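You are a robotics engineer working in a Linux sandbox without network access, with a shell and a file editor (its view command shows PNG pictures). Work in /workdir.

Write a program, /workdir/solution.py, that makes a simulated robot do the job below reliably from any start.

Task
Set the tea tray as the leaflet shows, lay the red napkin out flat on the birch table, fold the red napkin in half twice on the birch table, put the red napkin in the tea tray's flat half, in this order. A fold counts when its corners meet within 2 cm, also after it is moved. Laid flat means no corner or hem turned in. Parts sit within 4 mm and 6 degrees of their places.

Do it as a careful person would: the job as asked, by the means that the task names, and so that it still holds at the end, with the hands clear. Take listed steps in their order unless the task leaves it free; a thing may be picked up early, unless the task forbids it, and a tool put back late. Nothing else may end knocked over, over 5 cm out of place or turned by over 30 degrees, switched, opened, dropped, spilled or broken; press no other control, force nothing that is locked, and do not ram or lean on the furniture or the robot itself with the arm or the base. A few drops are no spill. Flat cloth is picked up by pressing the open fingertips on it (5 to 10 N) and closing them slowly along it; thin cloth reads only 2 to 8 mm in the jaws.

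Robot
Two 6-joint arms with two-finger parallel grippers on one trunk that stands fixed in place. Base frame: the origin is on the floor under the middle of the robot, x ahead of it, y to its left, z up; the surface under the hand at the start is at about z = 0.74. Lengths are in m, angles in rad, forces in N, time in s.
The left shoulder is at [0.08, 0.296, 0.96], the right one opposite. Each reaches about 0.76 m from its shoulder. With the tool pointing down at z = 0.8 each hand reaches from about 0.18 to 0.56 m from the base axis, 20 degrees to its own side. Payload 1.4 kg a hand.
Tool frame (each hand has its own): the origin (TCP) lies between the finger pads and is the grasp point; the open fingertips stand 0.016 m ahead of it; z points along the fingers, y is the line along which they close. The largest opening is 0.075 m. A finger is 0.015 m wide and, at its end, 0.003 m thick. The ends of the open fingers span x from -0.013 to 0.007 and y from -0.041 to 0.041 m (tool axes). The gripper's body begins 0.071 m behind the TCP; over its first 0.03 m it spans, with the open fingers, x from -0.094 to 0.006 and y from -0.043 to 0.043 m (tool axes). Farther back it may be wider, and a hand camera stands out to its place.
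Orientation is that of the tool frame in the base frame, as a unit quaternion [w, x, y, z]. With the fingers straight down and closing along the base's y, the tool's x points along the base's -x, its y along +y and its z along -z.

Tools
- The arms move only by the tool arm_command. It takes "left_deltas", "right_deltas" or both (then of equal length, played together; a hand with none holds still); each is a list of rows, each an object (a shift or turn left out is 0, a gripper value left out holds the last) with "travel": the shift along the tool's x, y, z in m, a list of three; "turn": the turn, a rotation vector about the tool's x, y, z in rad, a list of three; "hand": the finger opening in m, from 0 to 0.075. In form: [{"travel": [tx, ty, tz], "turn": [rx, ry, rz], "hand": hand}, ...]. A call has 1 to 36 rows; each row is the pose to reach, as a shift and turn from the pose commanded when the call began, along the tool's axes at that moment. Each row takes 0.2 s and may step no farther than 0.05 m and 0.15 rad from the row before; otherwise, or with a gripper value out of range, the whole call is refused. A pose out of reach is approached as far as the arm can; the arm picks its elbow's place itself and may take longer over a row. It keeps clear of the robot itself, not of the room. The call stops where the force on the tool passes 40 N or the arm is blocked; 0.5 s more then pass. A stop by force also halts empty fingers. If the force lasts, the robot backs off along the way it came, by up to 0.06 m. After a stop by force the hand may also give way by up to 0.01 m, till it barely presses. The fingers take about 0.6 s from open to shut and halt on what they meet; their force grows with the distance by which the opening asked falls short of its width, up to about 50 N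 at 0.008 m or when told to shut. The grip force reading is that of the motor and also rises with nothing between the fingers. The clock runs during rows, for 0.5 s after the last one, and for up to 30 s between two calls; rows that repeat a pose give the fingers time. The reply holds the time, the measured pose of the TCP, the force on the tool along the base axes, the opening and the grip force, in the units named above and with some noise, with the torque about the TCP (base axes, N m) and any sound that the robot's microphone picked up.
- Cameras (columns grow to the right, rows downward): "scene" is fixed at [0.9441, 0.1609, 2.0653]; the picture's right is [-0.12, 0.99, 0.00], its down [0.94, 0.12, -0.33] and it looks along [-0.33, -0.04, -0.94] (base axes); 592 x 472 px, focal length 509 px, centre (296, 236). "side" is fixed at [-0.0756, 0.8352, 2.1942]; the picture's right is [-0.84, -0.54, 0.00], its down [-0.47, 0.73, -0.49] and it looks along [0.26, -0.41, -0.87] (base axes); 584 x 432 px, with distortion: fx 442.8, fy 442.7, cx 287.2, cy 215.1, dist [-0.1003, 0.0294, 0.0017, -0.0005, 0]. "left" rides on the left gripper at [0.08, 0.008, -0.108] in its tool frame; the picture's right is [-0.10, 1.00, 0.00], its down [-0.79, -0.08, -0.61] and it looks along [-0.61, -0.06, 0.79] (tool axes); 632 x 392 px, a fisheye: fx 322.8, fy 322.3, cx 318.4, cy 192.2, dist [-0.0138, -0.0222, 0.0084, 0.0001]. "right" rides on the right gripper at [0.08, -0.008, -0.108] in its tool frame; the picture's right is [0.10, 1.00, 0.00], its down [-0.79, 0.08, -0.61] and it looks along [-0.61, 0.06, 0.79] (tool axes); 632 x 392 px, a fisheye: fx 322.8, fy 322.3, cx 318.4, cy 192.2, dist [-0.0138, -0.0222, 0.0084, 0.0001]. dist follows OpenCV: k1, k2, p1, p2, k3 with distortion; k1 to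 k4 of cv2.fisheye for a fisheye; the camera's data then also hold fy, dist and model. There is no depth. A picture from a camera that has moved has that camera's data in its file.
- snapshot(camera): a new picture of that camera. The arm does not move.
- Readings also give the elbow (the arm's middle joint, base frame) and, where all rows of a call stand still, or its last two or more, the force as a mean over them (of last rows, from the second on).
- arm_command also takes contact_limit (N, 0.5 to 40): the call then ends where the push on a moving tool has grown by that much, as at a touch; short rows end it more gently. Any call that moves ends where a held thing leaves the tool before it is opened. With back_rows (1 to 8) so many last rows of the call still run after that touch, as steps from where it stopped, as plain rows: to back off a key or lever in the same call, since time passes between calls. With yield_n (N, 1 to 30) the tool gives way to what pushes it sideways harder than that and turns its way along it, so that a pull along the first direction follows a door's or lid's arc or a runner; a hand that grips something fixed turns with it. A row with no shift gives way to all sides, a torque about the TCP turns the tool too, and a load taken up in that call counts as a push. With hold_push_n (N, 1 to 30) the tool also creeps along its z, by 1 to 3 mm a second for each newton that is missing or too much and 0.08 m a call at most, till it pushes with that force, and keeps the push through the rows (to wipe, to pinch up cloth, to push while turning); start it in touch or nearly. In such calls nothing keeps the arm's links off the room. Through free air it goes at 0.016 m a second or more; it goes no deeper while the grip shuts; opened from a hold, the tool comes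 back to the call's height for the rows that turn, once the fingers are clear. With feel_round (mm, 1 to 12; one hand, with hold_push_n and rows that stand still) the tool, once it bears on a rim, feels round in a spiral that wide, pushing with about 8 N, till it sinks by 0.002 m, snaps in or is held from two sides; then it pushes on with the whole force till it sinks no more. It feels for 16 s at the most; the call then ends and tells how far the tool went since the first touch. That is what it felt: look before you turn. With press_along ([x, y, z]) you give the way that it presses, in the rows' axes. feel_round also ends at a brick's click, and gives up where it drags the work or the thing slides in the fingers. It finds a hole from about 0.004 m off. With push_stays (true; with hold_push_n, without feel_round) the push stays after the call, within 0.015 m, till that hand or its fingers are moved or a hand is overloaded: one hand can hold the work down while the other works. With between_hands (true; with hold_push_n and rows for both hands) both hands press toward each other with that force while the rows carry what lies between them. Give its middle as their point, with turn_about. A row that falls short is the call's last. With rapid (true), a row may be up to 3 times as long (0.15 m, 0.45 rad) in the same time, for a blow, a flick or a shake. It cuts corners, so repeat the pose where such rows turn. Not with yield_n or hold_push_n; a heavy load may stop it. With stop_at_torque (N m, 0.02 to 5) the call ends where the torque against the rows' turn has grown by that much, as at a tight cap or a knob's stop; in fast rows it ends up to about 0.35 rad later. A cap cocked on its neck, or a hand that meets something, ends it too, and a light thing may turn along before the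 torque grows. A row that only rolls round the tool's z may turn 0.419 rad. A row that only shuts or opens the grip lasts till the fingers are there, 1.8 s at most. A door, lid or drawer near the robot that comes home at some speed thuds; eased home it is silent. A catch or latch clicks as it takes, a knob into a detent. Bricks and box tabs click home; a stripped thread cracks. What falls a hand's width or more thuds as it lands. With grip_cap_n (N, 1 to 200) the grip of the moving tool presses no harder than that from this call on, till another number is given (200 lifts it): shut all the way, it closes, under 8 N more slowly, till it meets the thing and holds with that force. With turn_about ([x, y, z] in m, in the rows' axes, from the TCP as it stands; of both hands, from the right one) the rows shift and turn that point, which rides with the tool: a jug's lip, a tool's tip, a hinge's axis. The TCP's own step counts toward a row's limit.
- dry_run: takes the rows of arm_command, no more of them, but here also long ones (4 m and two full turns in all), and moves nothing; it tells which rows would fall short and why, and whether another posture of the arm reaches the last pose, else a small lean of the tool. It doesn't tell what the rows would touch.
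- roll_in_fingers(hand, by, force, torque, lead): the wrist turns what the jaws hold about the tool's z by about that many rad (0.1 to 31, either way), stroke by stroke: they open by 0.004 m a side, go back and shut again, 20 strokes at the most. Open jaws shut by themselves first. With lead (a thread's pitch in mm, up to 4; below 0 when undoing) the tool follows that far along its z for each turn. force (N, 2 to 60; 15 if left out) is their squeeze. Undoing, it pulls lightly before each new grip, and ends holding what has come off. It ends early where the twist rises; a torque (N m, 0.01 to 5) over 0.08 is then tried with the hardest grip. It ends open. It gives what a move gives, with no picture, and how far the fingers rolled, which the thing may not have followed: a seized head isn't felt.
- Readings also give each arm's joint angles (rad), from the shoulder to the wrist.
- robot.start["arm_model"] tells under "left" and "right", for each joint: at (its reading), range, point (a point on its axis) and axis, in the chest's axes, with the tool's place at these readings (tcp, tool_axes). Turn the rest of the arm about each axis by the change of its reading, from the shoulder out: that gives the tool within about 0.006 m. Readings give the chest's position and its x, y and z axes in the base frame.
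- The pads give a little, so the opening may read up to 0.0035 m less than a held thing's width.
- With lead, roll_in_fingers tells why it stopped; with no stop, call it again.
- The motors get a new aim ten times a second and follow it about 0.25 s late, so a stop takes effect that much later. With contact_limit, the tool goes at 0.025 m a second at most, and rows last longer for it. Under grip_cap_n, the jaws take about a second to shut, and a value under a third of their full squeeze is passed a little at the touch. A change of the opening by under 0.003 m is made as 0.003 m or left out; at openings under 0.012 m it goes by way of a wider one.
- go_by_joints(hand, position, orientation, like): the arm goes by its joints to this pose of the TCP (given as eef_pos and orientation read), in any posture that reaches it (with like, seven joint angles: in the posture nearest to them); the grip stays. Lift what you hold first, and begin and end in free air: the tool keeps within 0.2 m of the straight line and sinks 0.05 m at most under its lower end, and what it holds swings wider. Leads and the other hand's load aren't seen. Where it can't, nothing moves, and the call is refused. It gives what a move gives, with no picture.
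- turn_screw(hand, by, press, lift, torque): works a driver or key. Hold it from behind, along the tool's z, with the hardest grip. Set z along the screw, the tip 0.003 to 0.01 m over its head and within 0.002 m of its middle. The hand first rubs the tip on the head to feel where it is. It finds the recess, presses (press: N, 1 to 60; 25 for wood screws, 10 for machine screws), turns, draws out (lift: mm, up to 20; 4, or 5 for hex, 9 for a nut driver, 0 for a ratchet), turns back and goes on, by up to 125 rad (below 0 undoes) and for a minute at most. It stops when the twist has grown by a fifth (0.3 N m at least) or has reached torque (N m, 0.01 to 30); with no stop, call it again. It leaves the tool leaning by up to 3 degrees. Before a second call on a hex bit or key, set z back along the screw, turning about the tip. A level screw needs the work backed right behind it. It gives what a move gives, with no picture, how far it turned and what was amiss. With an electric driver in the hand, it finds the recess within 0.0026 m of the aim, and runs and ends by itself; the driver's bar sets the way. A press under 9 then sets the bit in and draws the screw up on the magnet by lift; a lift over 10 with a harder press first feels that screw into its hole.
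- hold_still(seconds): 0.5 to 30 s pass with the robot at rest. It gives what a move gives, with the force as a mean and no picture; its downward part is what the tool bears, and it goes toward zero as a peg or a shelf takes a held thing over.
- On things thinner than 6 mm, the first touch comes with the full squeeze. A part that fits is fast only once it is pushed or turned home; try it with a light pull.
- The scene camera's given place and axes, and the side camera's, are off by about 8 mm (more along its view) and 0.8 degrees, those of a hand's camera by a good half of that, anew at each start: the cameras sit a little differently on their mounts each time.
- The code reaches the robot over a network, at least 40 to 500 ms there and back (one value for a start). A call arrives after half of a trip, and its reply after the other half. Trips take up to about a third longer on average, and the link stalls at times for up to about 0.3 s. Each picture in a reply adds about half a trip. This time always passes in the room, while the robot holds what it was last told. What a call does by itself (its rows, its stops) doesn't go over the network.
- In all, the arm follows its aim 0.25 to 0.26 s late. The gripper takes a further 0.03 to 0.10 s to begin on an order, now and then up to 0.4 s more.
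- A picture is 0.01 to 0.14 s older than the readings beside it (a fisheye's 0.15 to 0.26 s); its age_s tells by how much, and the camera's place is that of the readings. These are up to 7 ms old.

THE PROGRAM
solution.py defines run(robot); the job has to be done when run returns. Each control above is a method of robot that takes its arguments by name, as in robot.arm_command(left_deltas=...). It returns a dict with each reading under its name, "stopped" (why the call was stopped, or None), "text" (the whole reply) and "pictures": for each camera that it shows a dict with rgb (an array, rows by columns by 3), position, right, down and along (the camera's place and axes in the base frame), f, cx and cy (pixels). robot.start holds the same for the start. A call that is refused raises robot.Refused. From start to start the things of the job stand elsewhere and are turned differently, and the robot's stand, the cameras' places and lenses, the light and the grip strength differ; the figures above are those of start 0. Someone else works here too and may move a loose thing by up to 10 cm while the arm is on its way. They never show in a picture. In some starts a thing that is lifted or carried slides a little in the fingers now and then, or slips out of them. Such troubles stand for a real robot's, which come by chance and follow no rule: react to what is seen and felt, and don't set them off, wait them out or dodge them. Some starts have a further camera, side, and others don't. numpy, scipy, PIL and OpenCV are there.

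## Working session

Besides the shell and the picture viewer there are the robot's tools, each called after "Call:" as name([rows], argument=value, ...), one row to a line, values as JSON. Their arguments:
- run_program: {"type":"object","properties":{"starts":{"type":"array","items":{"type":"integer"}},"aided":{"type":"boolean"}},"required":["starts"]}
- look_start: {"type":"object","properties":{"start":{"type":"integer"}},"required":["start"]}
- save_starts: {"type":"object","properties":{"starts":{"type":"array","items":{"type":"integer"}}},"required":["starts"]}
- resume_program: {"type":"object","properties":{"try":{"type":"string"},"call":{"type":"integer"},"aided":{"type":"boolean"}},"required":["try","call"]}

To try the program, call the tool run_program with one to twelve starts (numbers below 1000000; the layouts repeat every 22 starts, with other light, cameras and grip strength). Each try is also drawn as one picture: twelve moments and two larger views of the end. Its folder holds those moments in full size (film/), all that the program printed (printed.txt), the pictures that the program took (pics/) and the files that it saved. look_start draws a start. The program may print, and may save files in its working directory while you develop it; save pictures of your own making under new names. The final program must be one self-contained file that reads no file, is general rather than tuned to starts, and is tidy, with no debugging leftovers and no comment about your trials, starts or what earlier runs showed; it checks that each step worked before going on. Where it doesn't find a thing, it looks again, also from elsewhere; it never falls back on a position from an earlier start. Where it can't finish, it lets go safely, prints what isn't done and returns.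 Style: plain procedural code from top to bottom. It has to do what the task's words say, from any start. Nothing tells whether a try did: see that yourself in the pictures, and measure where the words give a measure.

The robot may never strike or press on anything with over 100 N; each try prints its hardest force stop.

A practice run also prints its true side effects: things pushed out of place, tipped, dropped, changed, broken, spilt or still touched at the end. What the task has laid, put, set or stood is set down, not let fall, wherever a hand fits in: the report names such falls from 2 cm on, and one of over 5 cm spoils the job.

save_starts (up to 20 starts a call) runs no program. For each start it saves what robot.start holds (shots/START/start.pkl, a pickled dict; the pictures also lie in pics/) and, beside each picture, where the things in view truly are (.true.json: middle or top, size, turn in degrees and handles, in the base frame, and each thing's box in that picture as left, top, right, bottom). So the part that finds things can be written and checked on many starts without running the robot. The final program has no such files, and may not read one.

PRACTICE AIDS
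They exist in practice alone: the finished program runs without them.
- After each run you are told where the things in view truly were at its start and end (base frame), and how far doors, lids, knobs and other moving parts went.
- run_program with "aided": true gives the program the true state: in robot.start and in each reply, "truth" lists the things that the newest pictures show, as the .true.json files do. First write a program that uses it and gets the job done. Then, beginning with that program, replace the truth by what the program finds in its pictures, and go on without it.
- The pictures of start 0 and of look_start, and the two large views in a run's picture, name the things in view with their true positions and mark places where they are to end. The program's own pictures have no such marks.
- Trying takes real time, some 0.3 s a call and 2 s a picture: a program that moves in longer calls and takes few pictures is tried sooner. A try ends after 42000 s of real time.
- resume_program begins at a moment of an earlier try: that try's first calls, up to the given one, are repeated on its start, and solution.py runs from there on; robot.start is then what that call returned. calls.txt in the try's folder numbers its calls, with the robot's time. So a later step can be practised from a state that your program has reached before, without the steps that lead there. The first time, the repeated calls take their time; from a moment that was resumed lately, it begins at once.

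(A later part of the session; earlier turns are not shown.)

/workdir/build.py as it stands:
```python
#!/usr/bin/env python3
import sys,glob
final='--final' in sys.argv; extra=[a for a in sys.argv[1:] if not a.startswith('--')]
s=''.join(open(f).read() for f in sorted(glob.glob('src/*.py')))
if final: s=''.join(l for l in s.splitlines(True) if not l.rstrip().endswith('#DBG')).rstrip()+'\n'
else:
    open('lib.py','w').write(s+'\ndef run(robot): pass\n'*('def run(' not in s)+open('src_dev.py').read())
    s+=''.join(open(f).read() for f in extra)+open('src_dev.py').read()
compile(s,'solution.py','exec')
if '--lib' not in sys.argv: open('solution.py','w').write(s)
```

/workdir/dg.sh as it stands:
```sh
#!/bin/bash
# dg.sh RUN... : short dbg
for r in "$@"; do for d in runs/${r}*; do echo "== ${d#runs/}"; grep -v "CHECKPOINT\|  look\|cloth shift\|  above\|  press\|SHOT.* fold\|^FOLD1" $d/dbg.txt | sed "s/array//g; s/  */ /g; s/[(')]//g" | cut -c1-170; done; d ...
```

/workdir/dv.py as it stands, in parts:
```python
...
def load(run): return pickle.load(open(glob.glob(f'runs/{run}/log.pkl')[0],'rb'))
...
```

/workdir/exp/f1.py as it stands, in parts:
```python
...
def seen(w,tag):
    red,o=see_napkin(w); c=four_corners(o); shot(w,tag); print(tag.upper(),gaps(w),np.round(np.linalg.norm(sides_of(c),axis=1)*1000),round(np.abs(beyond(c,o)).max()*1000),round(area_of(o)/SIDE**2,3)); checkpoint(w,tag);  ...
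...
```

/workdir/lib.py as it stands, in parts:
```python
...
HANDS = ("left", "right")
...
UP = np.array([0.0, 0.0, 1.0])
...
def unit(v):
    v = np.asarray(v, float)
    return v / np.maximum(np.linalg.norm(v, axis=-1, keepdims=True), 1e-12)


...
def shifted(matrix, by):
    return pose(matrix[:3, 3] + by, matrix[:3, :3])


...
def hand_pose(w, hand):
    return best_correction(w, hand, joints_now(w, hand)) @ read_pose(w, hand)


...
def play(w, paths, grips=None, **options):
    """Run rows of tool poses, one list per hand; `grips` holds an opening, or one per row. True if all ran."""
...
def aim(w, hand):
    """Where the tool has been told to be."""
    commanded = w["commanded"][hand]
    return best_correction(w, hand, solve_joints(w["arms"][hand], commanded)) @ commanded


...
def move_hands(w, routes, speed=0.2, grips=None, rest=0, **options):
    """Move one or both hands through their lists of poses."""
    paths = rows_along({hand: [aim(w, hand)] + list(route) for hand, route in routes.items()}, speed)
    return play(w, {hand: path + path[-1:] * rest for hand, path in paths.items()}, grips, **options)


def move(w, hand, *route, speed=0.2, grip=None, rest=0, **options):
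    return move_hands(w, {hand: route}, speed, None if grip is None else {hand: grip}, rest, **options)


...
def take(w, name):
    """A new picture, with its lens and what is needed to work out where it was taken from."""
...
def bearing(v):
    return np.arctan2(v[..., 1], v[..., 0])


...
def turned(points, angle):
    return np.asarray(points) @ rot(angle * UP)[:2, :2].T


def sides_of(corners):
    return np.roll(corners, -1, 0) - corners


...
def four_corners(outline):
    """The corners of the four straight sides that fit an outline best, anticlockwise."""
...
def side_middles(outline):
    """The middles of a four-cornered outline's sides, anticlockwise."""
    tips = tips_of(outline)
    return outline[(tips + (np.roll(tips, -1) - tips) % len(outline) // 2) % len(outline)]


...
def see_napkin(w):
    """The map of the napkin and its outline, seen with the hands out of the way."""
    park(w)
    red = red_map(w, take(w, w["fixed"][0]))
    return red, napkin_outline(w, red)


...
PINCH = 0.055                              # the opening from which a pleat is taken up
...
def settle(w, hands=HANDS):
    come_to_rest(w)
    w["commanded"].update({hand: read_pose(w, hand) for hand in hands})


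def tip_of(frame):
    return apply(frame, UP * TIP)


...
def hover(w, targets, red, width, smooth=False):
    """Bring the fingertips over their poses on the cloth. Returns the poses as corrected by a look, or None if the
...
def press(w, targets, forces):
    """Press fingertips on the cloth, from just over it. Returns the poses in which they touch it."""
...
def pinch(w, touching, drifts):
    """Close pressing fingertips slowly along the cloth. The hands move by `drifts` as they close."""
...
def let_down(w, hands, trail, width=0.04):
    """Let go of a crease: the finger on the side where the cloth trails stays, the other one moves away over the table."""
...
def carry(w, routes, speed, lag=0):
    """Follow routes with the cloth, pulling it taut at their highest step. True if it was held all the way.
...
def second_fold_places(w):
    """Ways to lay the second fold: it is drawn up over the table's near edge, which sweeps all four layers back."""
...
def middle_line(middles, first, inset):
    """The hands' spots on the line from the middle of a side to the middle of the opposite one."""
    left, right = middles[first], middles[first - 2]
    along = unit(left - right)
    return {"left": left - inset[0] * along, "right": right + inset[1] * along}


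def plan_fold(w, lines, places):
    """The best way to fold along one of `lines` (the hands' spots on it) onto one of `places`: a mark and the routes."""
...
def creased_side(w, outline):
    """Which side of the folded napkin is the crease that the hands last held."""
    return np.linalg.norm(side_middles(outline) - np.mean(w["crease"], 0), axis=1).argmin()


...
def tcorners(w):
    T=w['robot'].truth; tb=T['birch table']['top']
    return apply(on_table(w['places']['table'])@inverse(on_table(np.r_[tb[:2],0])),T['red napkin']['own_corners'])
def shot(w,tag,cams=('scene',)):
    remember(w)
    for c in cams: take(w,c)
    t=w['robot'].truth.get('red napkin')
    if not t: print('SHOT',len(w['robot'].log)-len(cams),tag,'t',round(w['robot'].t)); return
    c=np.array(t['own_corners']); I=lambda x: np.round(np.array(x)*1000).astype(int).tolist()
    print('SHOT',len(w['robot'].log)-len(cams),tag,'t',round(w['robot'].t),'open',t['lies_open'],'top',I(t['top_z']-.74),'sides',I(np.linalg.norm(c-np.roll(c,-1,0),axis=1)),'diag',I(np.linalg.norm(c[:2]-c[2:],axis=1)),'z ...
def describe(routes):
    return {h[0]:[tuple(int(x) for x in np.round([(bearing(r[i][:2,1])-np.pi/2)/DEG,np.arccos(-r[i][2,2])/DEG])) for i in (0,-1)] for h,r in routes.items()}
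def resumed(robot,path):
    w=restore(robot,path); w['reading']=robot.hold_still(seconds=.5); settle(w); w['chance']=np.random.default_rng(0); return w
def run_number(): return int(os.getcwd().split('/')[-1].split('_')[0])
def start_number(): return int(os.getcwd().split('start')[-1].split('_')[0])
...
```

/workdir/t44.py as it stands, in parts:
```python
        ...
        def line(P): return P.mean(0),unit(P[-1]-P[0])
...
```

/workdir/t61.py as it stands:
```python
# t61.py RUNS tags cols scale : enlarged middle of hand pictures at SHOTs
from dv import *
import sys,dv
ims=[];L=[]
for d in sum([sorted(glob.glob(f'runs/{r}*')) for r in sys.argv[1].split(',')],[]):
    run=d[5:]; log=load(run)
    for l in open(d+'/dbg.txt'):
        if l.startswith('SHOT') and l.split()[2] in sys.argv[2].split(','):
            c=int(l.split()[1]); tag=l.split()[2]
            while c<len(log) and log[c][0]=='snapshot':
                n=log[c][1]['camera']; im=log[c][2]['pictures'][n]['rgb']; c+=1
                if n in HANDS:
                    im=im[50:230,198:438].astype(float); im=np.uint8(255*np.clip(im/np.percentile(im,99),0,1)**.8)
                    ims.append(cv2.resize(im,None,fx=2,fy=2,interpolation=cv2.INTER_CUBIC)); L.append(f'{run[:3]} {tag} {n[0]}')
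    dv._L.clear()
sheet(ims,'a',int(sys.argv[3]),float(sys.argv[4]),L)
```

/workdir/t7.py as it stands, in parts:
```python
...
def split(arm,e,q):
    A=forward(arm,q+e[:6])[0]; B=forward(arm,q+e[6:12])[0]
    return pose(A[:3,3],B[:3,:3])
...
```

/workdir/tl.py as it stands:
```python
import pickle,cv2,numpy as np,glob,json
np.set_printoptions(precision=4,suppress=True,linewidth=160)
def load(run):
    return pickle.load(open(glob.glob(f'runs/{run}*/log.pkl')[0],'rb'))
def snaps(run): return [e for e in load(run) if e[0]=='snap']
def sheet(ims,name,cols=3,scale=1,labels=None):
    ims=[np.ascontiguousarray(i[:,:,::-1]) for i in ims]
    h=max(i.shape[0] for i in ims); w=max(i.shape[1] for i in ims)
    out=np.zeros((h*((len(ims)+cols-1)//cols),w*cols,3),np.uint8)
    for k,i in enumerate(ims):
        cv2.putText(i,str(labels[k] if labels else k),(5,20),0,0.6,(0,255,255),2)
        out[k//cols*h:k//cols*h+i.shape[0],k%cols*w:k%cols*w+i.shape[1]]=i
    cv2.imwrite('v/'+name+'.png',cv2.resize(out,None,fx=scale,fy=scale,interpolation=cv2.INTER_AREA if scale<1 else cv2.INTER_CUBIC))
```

View /workdir/v/a.png

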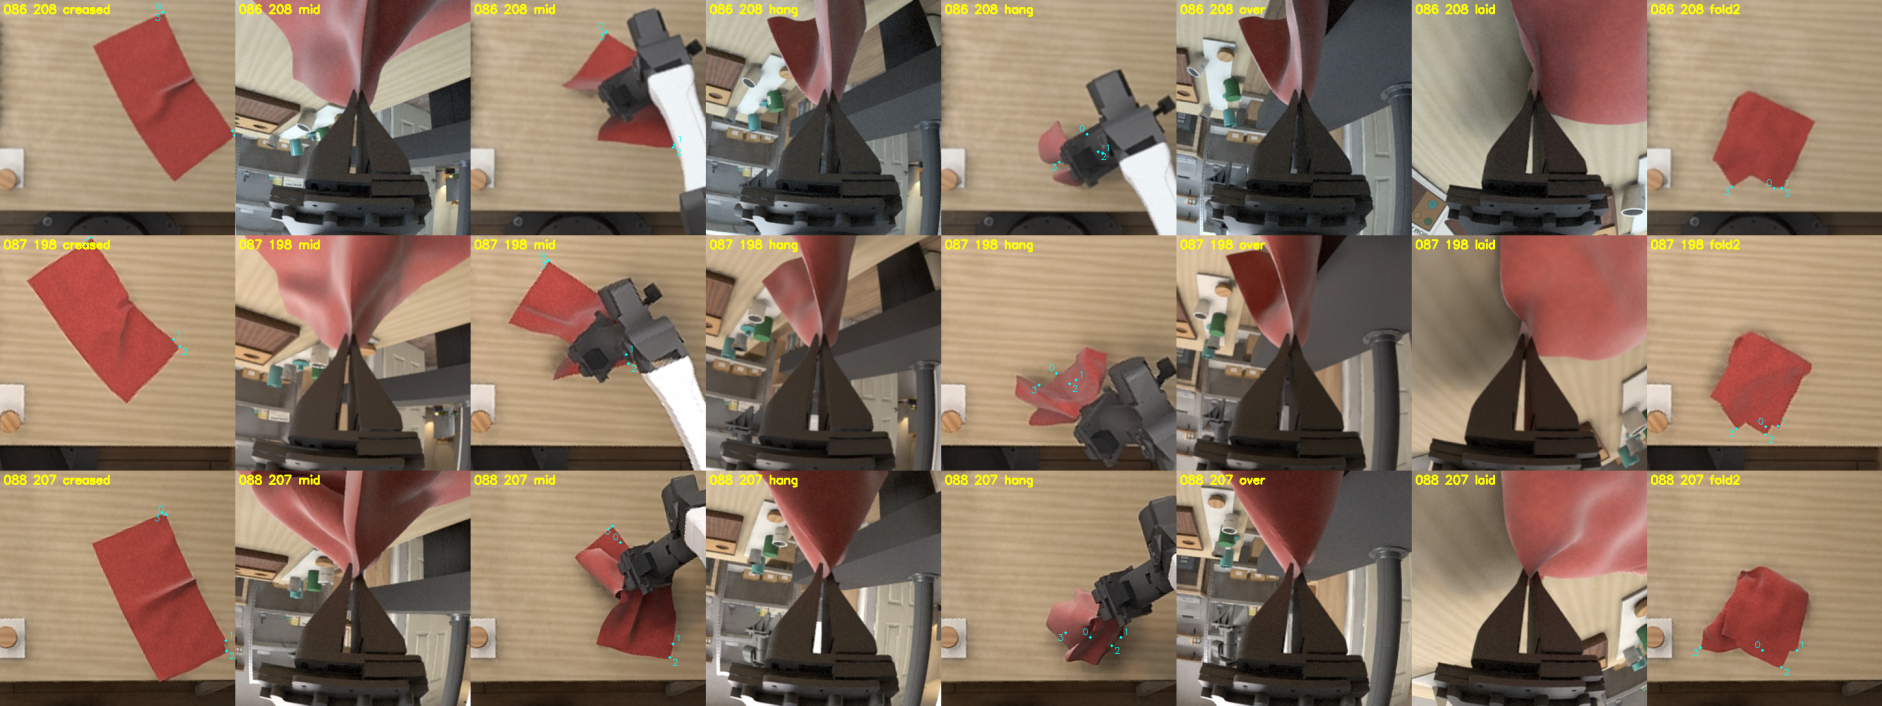

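```bash
cd /workdir
cat > exp/o3.py <<'E'
STATE={207:'054_start207',208:'054_start208',198:'054_start198',218:'054_start218',201:'054_start201'}
def setup(w,o,inset):
    mid=side_middles(o); k=creased_side(w,o); line=middle_line(mid,k,(.012,inset))
    mark,routes=plan_fold(w,[line],second_fold_places(w)); print('  fold',round(mark,2),routes and describe(routes))
    return routes
def tell(w,tag):
    c=tcorners(w); r=w['reading']; print(' ',tag,'w',r['left_width'],r['right_width'],'F',r['left_grip_force'],r['right_grip_force'],'len',np.round(np.linalg.norm([c[0]-c[1],c[2]-c[3],c[1]-c[2],c[0]-c[3]],axis=1)*1000),'z',np.round((c[:,2]-.74)*1000))
def test(w,red,o,inset,force,wide,final,rise):
    routes=setup(w,o,inset)
    T=hover(w,{h:r[0] for h,r in routes.items()},red,wide,True)
    R=press(w,T,{'left':9,'right':force}); P={h:aim(w,h) for h in HANDS}
    for x in np.linspace(wide,.012,6)[1:]: play(w,{h:[P[h]] for h in HANDS},{h:x for h in HANDS})
    if rise: P={h:shifted(R[h],rise*UP) for h in HANDS}; move_hands(w,{h:[P[h]] for h in HANDS},.05)
    for _ in range(2): play(w,{h:[P[h]]*3 for h in HANDS},{'left':final,'right':final})
    take(w,'right'); tell(w,'shut')
    move_hands(w,{h:[shifted(R[h],.003*UP)] for h in HANDS},.05); shot(w,'took',['right']); tell(w,'took')
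    move_hands(w,{h:[shifted(R[h],.05*UP)] for h in HANDS},.05); shot(w,'up',['right']); tell(w,'up')
    move_hands(w,{h:r[1:4] for h,r in routes.items()},.08,rest=4); shot(w,'hang',['right']); tell(w,'HANG')
def run(robot):
    w=resumed(robot,'/workdir/runs/%s/w_fold1.pkl'%STATE[start_number()])
    red,o=see_napkin(w)
    a={89:(.009,12,.055,.0015,0),90:(.009,12,.055,.003,0),91:(.012,12,.075,0,0),92:(.009,12,.055,0,.003),93:(.022,20,.055,0,0)}[run_number()]; print(a)
    test(w,red,o,*a)
E
./build.py exp/f1.py exp/o3.py
```

```text
(no output)
```

Call:
resume_program(try="054_start208", call=170, aided=true)

```text
start 208: the program ran to its end; ended at 360 s after 33 calls; force stops 0; side effects: desk napkin is still touched; picture: runs/089_start208/film.png
truly, at the start (base frame, m): wooden tea tray middle [0.51, 0.38, 0.751], turned -90.0 degrees; tea cup middle [0.261, 0.623, 0.781], turned 161.0 degrees; mint tea tin middle [0.265, 0.33, 0.776], turned 120.0 degrees; sugar pot middle [0.368, 0.233, 0.767], turned -83.0 degrees; tea infuser middle [0.371, 0.626, 0.772], turned -72.0 degrees; cup lid middle [0.267, 0.42, 0.761], turned 122.0 degrees; sugar pot lid middle [0.294, 0.174, 0.757], turned -114.0 degrees; red napkin middle [0.37, -0.21, 0.757], its own corners [[0.397, -0.118, 0.757], [0.402, -0.218, 0.741], [0.412, -0.364, 0.741], [0.248, -0.178, 0.741]], 37% lying open; birch table top [0.63, 0.22, 0.74], turned -90.0 degrees; tea tray's flat half top [0.51, 0.304, 0.745], turned -90.0 degrees; drying board middle [0.315, 0.39, 0.744], turned -90.0 degrees
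truly, at the end (base frame, m): wooden tea tray middle [0.51, 0.38, 0.751], turned -90.0 degrees; tea cup middle [0.261, 0.623, 0.781], turned 161.0 degrees; mint tea tin middle [0.265, 0.33, 0.776], turned 120.0 degrees; sugar pot middle [0.368, 0.233, 0.767], turned -83.0 degrees; tea infuser middle [0.371, 0.626, 0.772], turned -72.0 degrees; cup lid middle [0.267, 0.42, 0.761], turned 122.0 degrees; sugar pot lid middle [0.294, 0.174, 0.757], turned -114.0 degrees; red napkin middle [0.389, -0.086, 0.838], its own corners [[0.434, -0.153, 0.77], [0.395, -0.167, 0.775], [0.399, -0.104, 0.741], [0.433, -0.082, 0.741]], 12% lying open; birch table top [0.63, 0.22, 0.74], turned -90.0 degrees; tea tray's flat half top [0.51, 0.304, 0.745], turned -90.0 degrees; moisture meter middle [0.25, -0.567, 0.91], turned 90.0 degrees
```

Call:
resume_program(try="054_start208", call=170, aided=true)

```text
start 208: the program ran to its end; ended at 361 s after 33 calls; force stops 0; side effects: desk napkin is still touched; picture: runs/090_start208/film.png
truly, at the start (base frame, m): wooden tea tray middle [0.51, 0.38, 0.751], turned -90.0 degrees; tea cup middle [0.261, 0.623, 0.781], turned 161.0 degrees; mint tea tin middle [0.265, 0.33, 0.776], turned 120.0 degrees; sugar pot middle [0.368, 0.233, 0.767], turned -83.0 degrees; tea infuser middle [0.371, 0.626, 0.772], turned -72.0 degrees; cup lid middle [0.267, 0.42, 0.761], turned 122.0 degrees; sugar pot lid middle [0.294, 0.174, 0.757], turned -114.0 degrees; red napkin middle [0.37, -0.21, 0.757], its own corners [[0.397, -0.118, 0.757], [0.402, -0.218, 0.741], [0.412, -0.364, 0.741], [0.248, -0.178, 0.741]], 37% lying open; birch table top [0.63, 0.22, 0.74], turned -90.0 degrees; tea tray's flat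 half top [0.51, 0.304, 0.745], turned -90.0 degrees; drying board middle [0.315, 0.39, 0.744], turned -90.0 degrees
truly, at the end (base frame, m): wooden tea tray middle [0.51, 0.38, 0.751], turned -90.0 degrees; tea cup middle [0.261, 0.623, 0.781], turned 161.0 degrees; mint tea tin middle [0.265, 0.33, 0.776], turned 120.0 degrees; sugar pot middle [0.368, 0.233, 0.767], turned -83.0 degrees; tea infuser middle [0.371, 0.626, 0.772], turned -72.0 degrees; cup lid middle [0.267, 0.42, 0.761], turned 122.0 degrees; sugar pot lid middle [0.294, 0.174, 0.757], turned -114.0 degrees; red napkin middle [0.379, -0.066, 0.827], its own corners [[0.449, -0.073, 0.741], [0.369, -0.098, 0.741], [0.369, -0.096, 0.741], [0.442, -0.063, 0.741]], 12% lying open; birch table top [0.63, 0.22, 0.74], turned -90.0 degrees; tea tray's flat half top [0.51, 0.304, 0.745], turned -90.0 degrees; moisture meter middle [0.25, -0.567, 0.91], turned 90.0 degrees
```

Call:
resume_program(try="054_start208", call=170, aided=true)

```text
start 208: the program ran to its end; ended at 364 s after 33 calls; force stops 0; side effects: desk napkin is still touched; picture: runs/091_start208/film.png
truly, at the start (base frame, m): wooden tea tray middle [0.51, 0.38, 0.751], turned -90.0 degrees; tea cup middle [0.261, 0.623, 0.781], turned 161.0 degrees; mint tea tin middle [0.265, 0.33, 0.776], turned 120.0 degrees; sugar pot middle [0.368, 0.233, 0.767], turned -83.0 degrees; tea infuser middle [0.371, 0.626, 0.772], turned -72.0 degrees; cup lid middle [0.267, 0.42, 0.761], turned 122.0 degrees; sugar pot lid middle [0.294, 0.174, 0.757], turned -114.0 degrees; red napkin middle [0.37, -0.21, 0.757], its own corners [[0.397, -0.118, 0.757], [0.402, -0.218, 0.741], [0.412, -0.364, 0.741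], [0.248, -0.178, 0.741]], 37% lying open; birch table top [0.63, 0.22, 0.74], turned -90.0 degrees; tea tray's flat half top [0.51, 0.304, 0.745], turned -90.0 degrees; drying board middle [0.315, 0.39, 0.744], turned -90.0 degrees
truly, at the end (base frame, m): wooden tea tray middle [0.51, 0.38, 0.751], turned -90.0 degrees; tea cup middle [0.261, 0.623, 0.781], turned 161.0 degrees; mint tea tin middle [0.265, 0.33, 0.776], turned 120.0 degrees; sugar pot middle [0.368, 0.233, 0.767], turned -83.0 degrees; tea infuser middle [0.371, 0.626, 0.772], turned -72.0 degrees; cup lid middle [0.267, 0.42, 0.761], turned 122.0 degrees; sugar pot lid middle [0.294, 0.174, 0.757], turned -114.0 degrees; red napkin middle [0.397, -0.103, 0.861], its own corners [[0.453, -0.176, 0.832], [0.404, -0.177, 0.799], [0.411, -0.164, 0.771], [0.42, -0.149, 0.771]], 10% lying open; birch table top [0.63, 0.22, 0.74], turned -90.0 degrees; tea tray's flat half top [0.51, 0.304, 0.745], turned -90.0 degrees; moisture meter middle [0.25, -0.567, 0.91], turned 90.0 degrees
```

Call:
resume_program(try="054_start208", call=170, aided=true)

```text
start 208: the program ran to its end; ended at 366 s after 35 calls; force stops 0; side effects: desk napkin is still touched; picture: runs/092_start208/film.png
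truly, at the start (base frame, m): wooden tea tray middle [0.51, 0.38, 0.751], turned -90.0 degrees; tea cup middle [0.261, 0.623, 0.781], turned 161.0 degrees; mint tea tin middle [0.265, 0.33, 0.776], turned 120.0 degrees; sugar pot middle [0.368, 0.233, 0.767], turned -83.0 degrees; tea infuser middle [0.371, 0.626, 0.772], turned -72.0 degrees; cup lid middle [0.267, 0.42, 0.761], turned 122.0 degrees; sugar pot lid middle [0.294, 0.174, 0.757], turned -114.0 degrees; red napkin middle [0.37, -0.21, 0.757], its own corners [[0.397, -0.118, 0.757], [0.402, -0.218, 0.741], [0.412, -0.364, 0.741], [0.248, -0.178, 0.741]], 37% lying open; birch table top [0.63, 0.22, 0.74], turned -90.0 degrees; tea tray's flat half top [0.51, 0.304, 0.745], turned -90.0 degrees; drying board middle [0.315, 0.39, 0.744], turned -90.0 degrees
truly, at the end (base frame, m): wooden tea tray middle [0.51, 0.38, 0.751], turned -90.0 degrees; tea cup middle [0.261, 0.623, 0.781], turned 161.0 degrees; mint tea tin middle [0.265, 0.33, 0.776], turned 120.0 degrees; sugar pot middle [0.368, 0.233, 0.767], turned -83.0 degrees; tea infuser middle [0.371, 0.626, 0.772], turned -72.0 degrees; cup lid middle [0.267, 0.42, 0.761], turned 122.0 degrees; sugar pot lid middle [0.294, 0.174, 0.757], turned -114.0 degrees; red napkin middle [0.392, -0.09, 0.84], its own corners [[0.447, -0.15, 0.773], [0.394, -0.168, 0.777], [0.4, -0.13, 0.741], [0.424, -0.102, 0.741]], 10% lying open; birch table top [0.63, 0.22, 0.74], turned -90.0 degrees; tea tray's flat half top [0.51, 0.304, 0.745], turned -90.0 degrees; moisture meter middle [0.25, -0.567, 0.91], turned 90.0 degrees
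```

Call:
resume_program(try="054_start208", call=170, aided=true)

```text
start 208: the program ran to its end; ended at 364 s after 33 calls; force stops 0; side effects: desk napkin is still touched; picture: runs/093_start208/film.png
truly, at the start (base frame, m): wooden tea tray middle [0.51, 0.38, 0.751], turned -90.0 degrees; tea cup middle [0.261, 0.623, 0.781], turned 161.0 degrees; mint tea tin middle [0.265, 0.33, 0.776], turned 120.0 degrees; sugar pot middle [0.368, 0.233, 0.767], turned -83.0 degrees; tea infuser middle [0.371, 0.626, 0.772], turned -72.0 degrees; cup lid middle [0.267, 0.42, 0.761], turned 122.0 degrees; sugar pot lid middle [0.294, 0.174, 0.757], turned -114.0 degrees; red napkin middle [0.37, -0.21, 0.757], its own corners [[0.397, -0.118, 0.757], [0.402, -0.218, 0.741], [0.412, -0.364, 0.741], [0.248, -0.178, 0.741]], 37% lying open; birch table top [0.63, 0.22, 0.74], turned -90.0 degrees; tea tray's flat half top [0.51, 0.304, 0.745], turned -90.0 degrees; drying board middle [0.315, 0.39, 0.744], turned -90.0 degrees
truly, at the end (base frame, m): wooden tea tray middle [0.51, 0.38, 0.751], turned -90.0 degrees; tea cup middle [0.261, 0.623, 0.781], turned 161.0 degrees; mint tea tin middle [0.265, 0.33, 0.776], turned 120.0 degrees; sugar pot middle [0.368, 0.233, 0.767], turned -83.0 degrees; tea infuser middle [0.371, 0.626, 0.772], turned -72.0 degrees; cup lid middle [0.267, 0.42, 0.761], turned 122.0 degrees; sugar pot lid middle [0.294, 0.174, 0.757], turned -114.0 degrees; red napkin middle [0.388, -0.086, 0.838], its own corners [[0.431, -0.151, 0.77], [0.393, -0.166, 0.774], [0.396, -0.1, 0.741], [0.429, -0.085, 0.741]], 12% lying open; birch table top [0.63, 0.22, 0.74], turned -90.0 degrees; tea tray's flat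 half top [0.51, 0.304, 0.745], turned -90.0 degrees; moisture meter middle [0.25, -0.567, 0.91], turned 90.0 degrees
```

```bash
cd /workdir; ./dg.sh 089 09[0-3] | grep -v "^SHOT\| fold " | cut -c1-150; python3 t61.py 089,090,091,092,093 took,up 5 0.8
```

```text
== 089_start208
0.009, 12, 0.055, 0.0015, 0
 !! 22 347.1 [stopped in row 1 right hand: the held thing left the tool; the commanded pose is now the measured one]
 shut w 0.003 0.0027 F 11.5 9.5 len [267. 299. 24. 11.] z [2. 3. 1. 1.]
 took w 0.0027 0.0023 F 9.7 7.9 len [267. 299. 24. 11.] z [2. 3. 1. 1.]
 up w 0.0027 0.0023 F 9.1 7.4 len [243. 274. 25. 10.] z [2. 3. 1. 1.]
 HANG w 0.0027 0.0023 F 9.6 7.1 len [41. 40. 72. 78.] z [30. 35. 1. 1.]
== 090_start208
0.009, 12, 0.055, 0.003, 0
 !! 25 351.3 [stopped in row 3 left hand: the held thing left the tool; the commanded pose is now the measured one]
 shut w 0.003 0.003 F 6.0 0.0 len [264. 268. 6. 2.] z [1. 3. 1. 1.]
 !! 28 354.6 [stopped in row 4 left hand: the held thing left the tool; the commanded pose is now the measured one]
 took w 0.003 0.0034 F 5.5 0.1 len [264. 268. 6. 3.] z [1. 2. 1. 1.]
 up w 0.003 0.0034 F 5.5 0.1 len [248. 254. 8. 1.] z [1. 2. 1. 1.]
 HANG w 0.003 0.0034 F 4.7 0.0 len [84. 80. 2. 12.] z [1. 1. 1. 1.]
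== 091_start208
0.012, 12, 0.075, 0, 0
 shut w 0.0023 0.0034 F 52.7 16.2 len [173. 264. 18. 79.] z [1. 2. 1. 1.]
 took w 0.0023 0.0034 F 53.1 16.0 len [173. 264. 18. 79.] z [1. 2. 1. 1.]
 up w 0.0023 0.0034 F 53.2 16.0 len [138. 235. 22. 80.] z [1. 3. 1. 1.]
 HANG w 0.0023 0.0034 F 53.3 15.6 len [58. 17. 32. 73.] z [91. 59. 31. 31.]
== 092_start208
0.009, 12, 0.055, 0, 0.003
 !! 24 348.9 [stopped in row 1 right hand: the held thing left the tool; the commanded pose is now the measured one]
 shut w 0.0027 0.0023 F 10.8 15.4 len [268. 280. 9. 5.] z [2. 2. 1. 1.]
 took w 0.0027 0.0023 F 10.8 15.6 len [268. 280. 9. 5.] z [2. 2. 1. 1.]
 up w 0.0027 0.0023 F 10.2 15.7 len [248. 262. 11. 5.] z [2. 3. 1. 1.]
 HANG w 0.0027 0.0023 F 10.1 15.7 len [55. 37. 53. 62.] z [33. 37. 1. 1.]
== 093_start208
0.022, 20, 0.055, 0, 0
 !! 22 346.6 [stopped in row 1 right hand: the held thing left the tool; the commanded pose is now the measured one]
 shut w 0.0027 0.0023 F 23.8 9.7 len [266. 299. 22. 14.] z [2. 3. 1. 1.]
 took w 0.0023 0.0023 F 23.1 9.1 len [266. 299. 22. 14.] z [2. 3. 1. 1.]
 up w 0.0023 0.0023 F 22.7 8.6 len [247. 278. 21. 14.] z [2. 3. 1. 1.]
 HANG w 0.0023 0.0023 F 23.1 9.4 len [43. 36. 74. 72.] z [30. 34. 1. 1.]
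```

```bash
cd /workdir; cat > t63.py <<'E'
from dv import *
import sys
for r in sys.argv[1:]:
  for d in sorted(glob.glob(f'runs/{r}_*')):
    log=load(d[5:]); out=[]
    for l in open(d+'/dbg.txt'):
        if l.startswith('SHOT') and l.split()[2]=='hang':
            c=int(l.split()[1]); j=max(k for k in range(c) if 'left_eef_pos' in log[k][2]); r=log[j][2]
            out.append((r['left_width'],r['left_grip_force'],r['right_width'],r['right_grip_force']))
    print(d[5:],out)
E
python3 t63.py 030 031 032 033 034 035 036 037 038 039 055 056 057 058 059 078 081 084; python3 - <<'E'
from dv import *
for run in ('091_start208','092_start208'):
  log=load(run)
  for i,(n,k,r) in enumerate(log):
    if n=='arm_command' and 16<i<29: print(i,[x.get('hand') for x in k['right_deltas']][:3],r['t'],r['left_width'],r['left_grip_force'],r['right_width'],r['right_grip_force'],r['stopped'])
E
```

```text
030_start99 [(0.0027, 20.6, 0.0019, 37.0)]
031_start99 [(0.0024, 51.9, 0.003, 48.2)]
032_start99 [(0.0024, 51.9, 0.0027, 48.2)]
033_start99 [(0.0027, 22.1, 0.0035, 52.8)]
034_start99 [(0.0027, 23.7, 0.0027, 32.7)]
035_start99 [(0.003, 20.0, 0.0078, 0.4)]
036_start99 [(0.0022, 51.9, 0.0024, 52.4)]
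037_start99 [(0.003, 15.6, 0.0092, 0.1)]
038_start99 [(0.0027, 19.4, 0.0024, 35.8)]
039_start99 [(0.003, 21.6, 0.003, 51.3)]
055_start207 [(0.0015, 45.3, 0.0028, 51.3)]
056_start198 [(0.0019, 50.3, 0.0019, 50.1)]
057_start208 [(0.0023, 40.0, 0.0023, 32.9)]
058_start208 [(0.0023, 43.8, 0.0019, 37.3)]
059_start198 [(0.0022, 39.0, 0.0022, 40.8)]
078_start208 [(0.0023, 39.8, 0.0019, 30.0)]
081_start208 [(0.0023, 37.5, 0.0019, 34.8)]
084_start208 [(0.0023, 44.4, 0.0019, 38.6)]
17 [None, None, None] 339.9 0.0749 0.0 0.0749 0.0 None
18 [None, None, None] 341.4 0.0749 0.0 0.0749 0.0 None
19 [None, None, None] 342.6 0.0749 0.0 0.0749 0.1 None
20 [0.0624] 344.2 0.0612 0.4 0.0619 1.8 None
21 [0.0498] 345.4 0.0486 1.0 0.0494 2.5 None
22 [0.0372] 346.6 0.0357 0.7 0.0361 1.8 None
23 [0.024599999999999997] 347.6 0.0239 2.2 0.0239 2.7 None
24 [0.012] 349.3 0.0141 9.0 0.0148 17.2 None
25 [0.0, 0.0, 0.0] 355.3 0.0023 53.0 0.0034 15.9 None
26 [0.0, 0.0, 0.0] 356.5 0.0023 52.7 0.0034 16.2 None
28 [None, None, None] 358.0 0.0023 53.1 0.0034 16.0 None
18 [None, None, None] 341.3 0.0547 0.1 0.0547 0.0 None
19 [None, None, None] 343.0 0.0547 0.0 0.0547 0.1 None
20 [None, None, None] 344.2 0.0547 0.1 0.0547 0.1 None
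21 [0.0464] 345.2 0.0448 0.8 0.0452 2.5 None
22 [0.0378] 346.7 0.038 0.0 0.0384 0.2 None
23 [0.0292] 347.6 0.0281 0.6 0.0289 2.3 None
24 [0.0206] 348.9 0.0213 0.0 0.019 1.1 stopped in row 1 (right hand): the held thing left the tool; the commanded pose is now the measured one
25 [0.012] 350.3 0.0114 0.2 0.0103 2.5 None
26 [None, None, None] 352.2 0.0114 0.3 0.0095 0.0 None
27 [0.0, 0.0, 0.0] 358.2 0.0027 10.0 0.0023 15.4 None
28 [0.0, 0.0, 0.0] 359.4 0.0027 10.8 0.0023 15.4 None
```

```bash
cd /workdir; python3 t61.py 086,087,088,090,092,091 took,free,up 6 0.65
```

```text
(no output)
```

View /workdir/v/a.png

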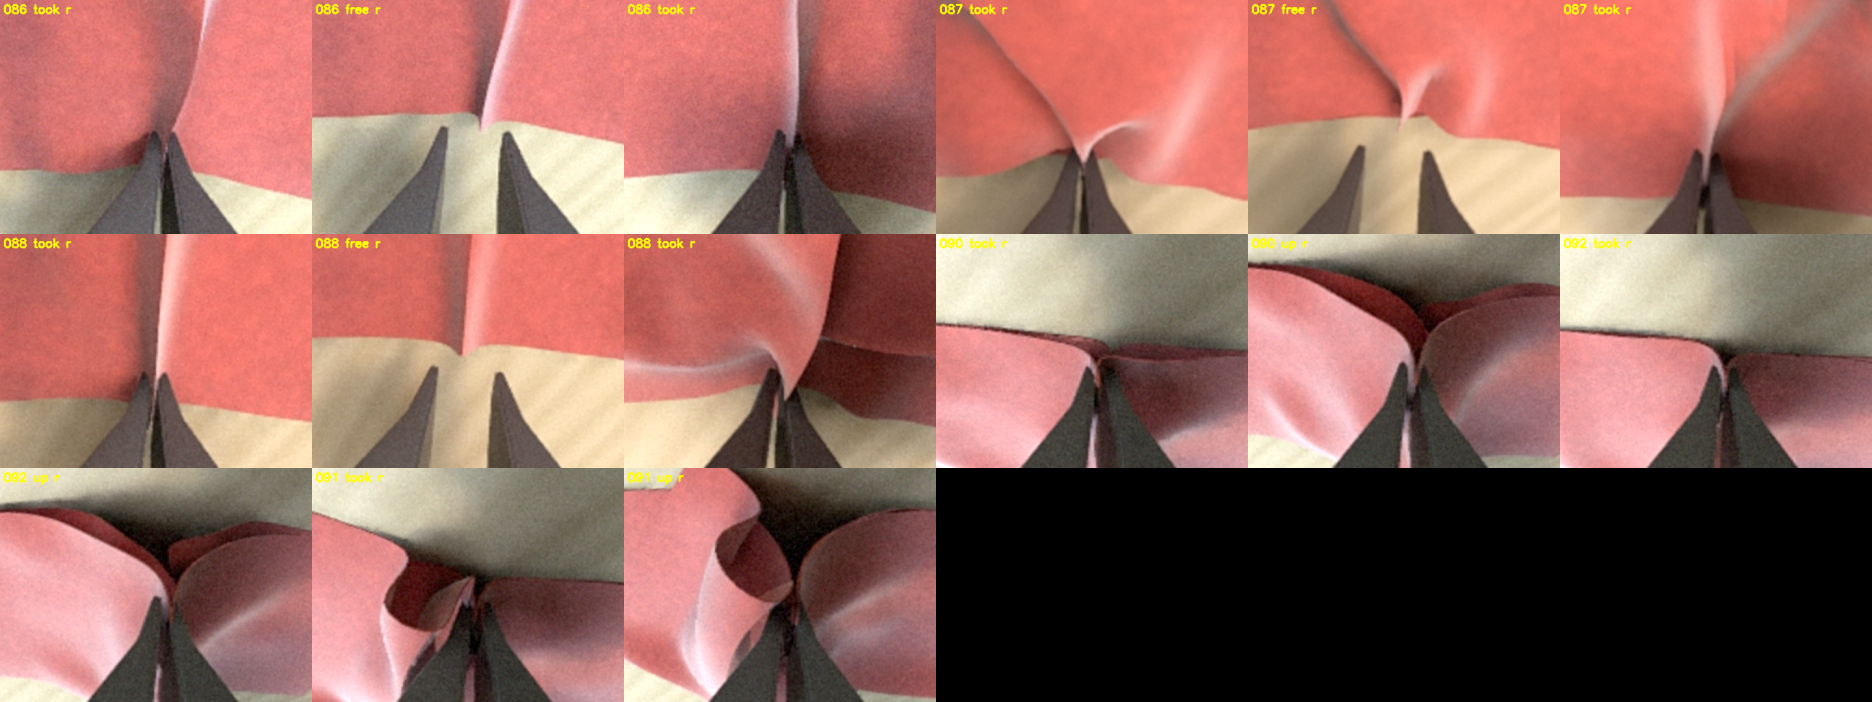

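```bash
cd /workdir; python3 - <<'E'
from dv import *
log=load('083_start208'); ims=[]
cs=[int(l.split()[1]) for l in open('runs/083_start208/dbg.txt') if l.startswith('SHOT') and l.split()[2] in('close','took')]
for c in cs:
    im=log[c][2]['pictures']['right']['rgb'][115:225,255:385].astype(float); im=np.uint8(255*np.clip(im/150,0,1)**.6)
    ims.append(cv2.resize(im,None,fx=3.6,fy=3.6,interpolation=cv2.INTER_CUBIC))
sheet(ims,'a',4,1,['']*4)
E
```

```text
(no output)
```

View /workdir/v/a.png

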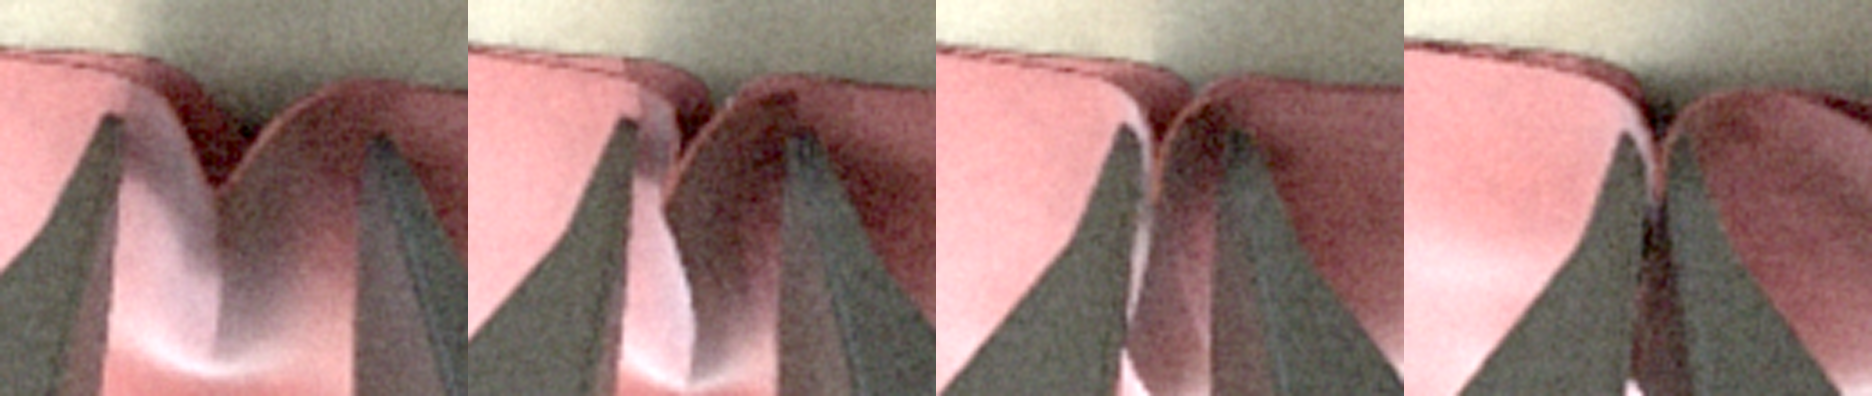

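```bash
cd /workdir
cat > exp/o4.py <<'E'
STATE={207:'054_start207',208:'054_start208',198:'054_start198',218:'054_start218',201:'054_start201'}
def tell(w,tag):
    c=tcorners(w); r=w['reading']; print(' ',tag,'w',r['left_width'],r['right_width'],'F',r['left_grip_force'],r['right_grip_force'],'len',np.round(np.linalg.norm([c[0]-c[1],c[2]-c[3],c[1]-c[2],c[0]-c[3]],axis=1)*1000),'z',np.round((c[:,2]-.74)*1000))
def report(w):
    red,o=seen(w,'fold2'); c=four_corners(o); k=np.linalg.norm(c-tcorners(w)[:,:2].mean(0),axis=1).argmin()
    print('  at',np.round(turned(tcorners(w)[:,:2]-c[k],-bearing(sides_of(c)[k]))*1000).astype(int).tolist())
    return red,o
def finish(w,routes,lag=0):
    done=carry(w,routes,.1,lag)
    w["crease"]=[tip_of(hand_pose(w,hand))[:2] for hand in HANDS]
    shot(w,'laid',HANDS)
    let_down(w,HANDS,(tip_of(routes["left"][-2])-tip_of(routes["left"][-1]))[:2])
    return report(w)
def ridge(w,red,o,high,inset,level,wide):
    mid=side_middles(o); k=creased_side(w,o); line=middle_line(mid,k,(.012,inset))
    mark,routes=plan_fold(w,[line],second_fold_places(w)); print('  fold',round(mark,2),routes and describe(routes))
    e=np.r_[unit(line['right']-line['left']),0]; span=np.linalg.norm(line['right']-line['left'])
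    T=hover(w,{h:r[0] for h,r in routes.items()},red,PINCH,True)
    move(w,'right',shifted(T['right'],.06*UP+.03*e),speed=.08,grip=wide)
    pinch(w,press(w,{'left':T['left']},{'left':9}),{'left':0*UP})
    toward_h=span-np.sqrt(span**2-(high-level)**2)
    move(w,'left',shifted(T['left'],high*UP+.5*toward_h*e),speed=.05,rest=2); shot(w,'ridge',['right']); tell(w,'ridge')
    G=shifted(T['right'],level*UP-.5*toward_h*e)
    move(w,'right',shifted(G,.03*UP+.01*e),shifted(G,.004*UP),speed=.05); settle(w,['right']); move(w,'right',G,speed=.03,rest=2); shot(w,'ridge',['right'])
    print('  off',np.round((tip_of(hand_pose(w,'right'))-tip_of(G))*1000))
    for x in (wide/2,.01,0,0): play(w,{'right':[G]},{'right':x})
    shot(w,'took',['right']); tell(w,'took')
    move_hands(w,{h:[shifted(T[h],(high+.005)*UP)] for h in HANDS},.05,rest=1); shot(w,'up',['right']); tell(w,'up')
    finish(w,{h:[r[0]]+r[1+(high>.05):] for h,r in routes.items()})
def run(robot):
    w=resumed(robot,'/workdir/runs/%s/w_fold1.pkl'%STATE[start_number()])
    red,o=see_napkin(w)
    a={94:(.06,.04,.007,.045),95:(.09,.035,.014,.045),96:(.06,.04,.007,.045)}[run_number()]; print(a)
    ridge(w,red,o,*a)
E
./build.py exp/f1.py exp/o4.py
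```

```text
(no output)
```

Call:
resume_program(try="054_start208", call=170, aided=true)

```text
start 208: the program ran to its end; ended at 400 s after 57 calls; force stops 0; side effects: none; picture: runs/094_start208/film.png
truly, at the start (base frame, m): wooden tea tray middle [0.51, 0.38, 0.751], turned -90.0 degrees; tea cup middle [0.261, 0.623, 0.781], turned 161.0 degrees; mint tea tin middle [0.265, 0.33, 0.776], turned 120.0 degrees; sugar pot middle [0.368, 0.233, 0.767], turned -83.0 degrees; tea infuser middle [0.371, 0.626, 0.772], turned -72.0 degrees; cup lid middle [0.267, 0.42, 0.761], turned 122.0 degrees; sugar pot lid middle [0.294, 0.174, 0.757], turned -114.0 degrees; red napkin middle [0.37, -0.21, 0.757], its own corners [[0.397, -0.118, 0.757], [0.402, -0.218, 0.741], [0.412, -0.364, 0.741], [0.248, -0.178, 0.741]], 37% lying open; birch table top [0.63, 0.22, 0.74], turned -90.0 degrees; tea tray's flat half top [0.51, 0.304, 0.745], turned -90.0 degrees; drying board middle [0.315, 0.39, 0.744], turned -90.0 degrees
truly, at the end (base frame, m): wooden tea tray middle [0.51, 0.38, 0.751], turned -90.0 degrees; tea cup middle [0.261, 0.623, 0.781], turned 161.0 degrees; mint tea tin middle [0.265, 0.33, 0.776], turned 120.0 degrees; sugar pot middle [0.368, 0.233, 0.767], turned -83.0 degrees; tea infuser middle [0.371, 0.626, 0.772], turned -72.0 degrees; cup lid middle [0.267, 0.42, 0.761], turned 122.0 degrees; sugar pot lid middle [0.294, 0.174, 0.757], turned -114.0 degrees; red napkin middle [0.368, -0.014, 0.747], its own corners [[0.299, -0.071, 0.741], [0.295, -0.077, 0.743], [0.291, -0.078, 0.742], [0.291, -0.07, 0.741]], 24% lying open; birch table top [0.63, 0.22, 0.74], turned -90.0 degrees; tea tray's flat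 half top [0.51, 0.304, 0.745], turned -90.0 degrees; moisture meter middle [0.25, -0.567, 0.91], turned 90.0 degrees; copper watering jug middle [0.038, -0.631, 0.962], turned -70.0 degrees; drying board middle [0.315, 0.39, 0.744], turned -90.0 degrees; seedling tray middle [0.52, -0.61, 0.934], turned 90.0 degrees; soaking bowl middle [-0.17, -0.58, 0.928], turned 90.0 degrees
```

Call:
resume_program(try="054_start208", call=170, aided=true)

```text
start 208: the program ran to its end; ended at 408 s after 58 calls; force stops 0; side effects: none; picture: runs/095_start208/film.png
truly, at the start (base frame, m): wooden tea tray middle [0.51, 0.38, 0.751], turned -90.0 degrees; tea cup middle [0.261, 0.623, 0.781], turned 161.0 degrees; mint tea tin middle [0.265, 0.33, 0.776], turned 120.0 degrees; sugar pot middle [0.368, 0.233, 0.767], turned -83.0 degrees; tea infuser middle [0.371, 0.626, 0.772], turned -72.0 degrees; cup lid middle [0.267, 0.42, 0.761], turned 122.0 degrees; sugar pot lid middle [0.294, 0.174, 0.757], turned -114.0 degrees; red napkin middle [0.37, -0.21, 0.757], its own corners [[0.397, -0.118, 0.757], [0.402, -0.218, 0.741], [0.412, -0.364, 0.741], [0.248, -0.178, 0.741]], 37% lying open; birch table top [0.63, 0.22, 0.74], turned -90.0 degrees; tea tray's flat half top [0.51, 0.304, 0.745], turned -90.0 degrees; drying board middle [0.315, 0.39, 0.744], turned -90.0 degrees
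truly, at the end (base frame, m): wooden tea tray middle [0.51, 0.38, 0.751], turned -90.0 degrees; tea cup middle [0.261, 0.623, 0.781], turned 161.0 degrees; mint tea tin middle [0.265, 0.33, 0.776], turned 120.0 degrees; sugar pot middle [0.368, 0.233, 0.767], turned -83.0 degrees; tea infuser middle [0.371, 0.626, 0.772], turned -72.0 degrees; cup lid middle [0.267, 0.42, 0.761], turned 122.0 degrees; sugar pot lid middle [0.294, 0.174, 0.757], turned -114.0 degrees; red napkin middle [0.39, -0.01, 0.746], its own corners [[0.316, -0.046, 0.741], [0.315, -0.053, 0.749], [0.314, -0.074, 0.742], [0.31, -0.06, 0.743]], 25% lying open; birch table top [0.63, 0.22, 0.74], turned -90.0 degrees; tea tray's flat half top [0.51, 0.304, 0.745], turned -90.0 degrees; moisture meter middle [0.25, -0.567, 0.91], turned 90.0 degrees; copper watering jug middle [0.038, -0.631, 0.962], turned -70.0 degrees; drying board middle [0.315, 0.39, 0.744], turned -90.0 degrees; seedling tray middle [0.52, -0.61, 0.934], turned 90.0 degrees; soaking bowl middle [-0.17, -0.58, 0.928], turned 90.0 degrees
```

Call:
resume_program(try="054_start207", call=155, aided=true)

```text
start 207: the program ran to its end; ended at 354 s after 57 calls; force stops 0; side effects: none; picture: runs/096_start207/film.png
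truly, at the start (base frame, m): wooden tea tray middle [0.502, 0.376, 0.751], turned -91.0 degrees; tea cup middle [0.284, 0.558, 0.784], turned 169.0 degrees; mint tea tin middle [0.285, 0.292, 0.778], turned 147.0 degrees; sugar pot middle [0.276, 0.215, 0.77], turned 24.0 degrees; tea infuser middle [0.315, 0.46, 0.775], turned -90.0 degrees; cup lid middle [0.266, 0.382, 0.761], turned -172.0 degrees; sugar pot lid middle [0.315, 0.127, 0.757], turned -90.0 degrees; red napkin middle [0.469, -0.253, 0.758], its own corners [[0.477, -0.165, 0.764], [0.503, -0.249, 0.741], [0.531, -0.391, 0.741], [0.34, -0.208, 0.741]], 36% lying open; birch table top [0.63, 0.17, 0.74], turned -90.0 degrees; tea tray's flat half top [0.501, 0.3, 0.745], turned -91.0 degrees; drying board middle [0.315, 0.34, 0.744], turned -90.0 degrees
truly, at the end (base frame, m): wooden tea tray middle [0.502, 0.376, 0.751], turned -91.0 degrees; tea cup middle [0.284, 0.558, 0.784], turned 169.0 degrees; mint tea tin middle [0.285, 0.292, 0.778], turned 147.0 degrees; sugar pot middle [0.276, 0.215, 0.77], turned 24.0 degrees; tea infuser middle [0.315, 0.46, 0.775], turned -90.0 degrees; cup lid middle [0.266, 0.382, 0.761], turned -172.0 degrees; sugar pot lid middle [0.315, 0.127, 0.757], turned -90.0 degrees; red napkin middle [0.294, -0.014, 0.748], its own corners [[0.247, -0.113, 0.741], [0.26, -0.121, 0.748], [0.185, -0.003, 0.705], [0.202, 0.02, 0.711]], 31% lying open; birch table top [0.63, 0.17, 0.74], turned -90.0 degrees; tea tray's flat half top [0.501, 0.3, 0.745], turned -91.0 degrees; moisture meter middle [0.25, -0.617, 0.91], turned 90.0 degrees; copper watering jug middle [0.038, -0.681, 0.962], turned -70.0 degrees; drying board middle [0.315, 0.34, 0.744], turned -90.0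 degrees; seedling tray middle [0.52, -0.66, 0.934], turned 90.0 degrees; soaking bowl middle [-0.17, -0.63, 0.928], turned 90.0 degrees
```

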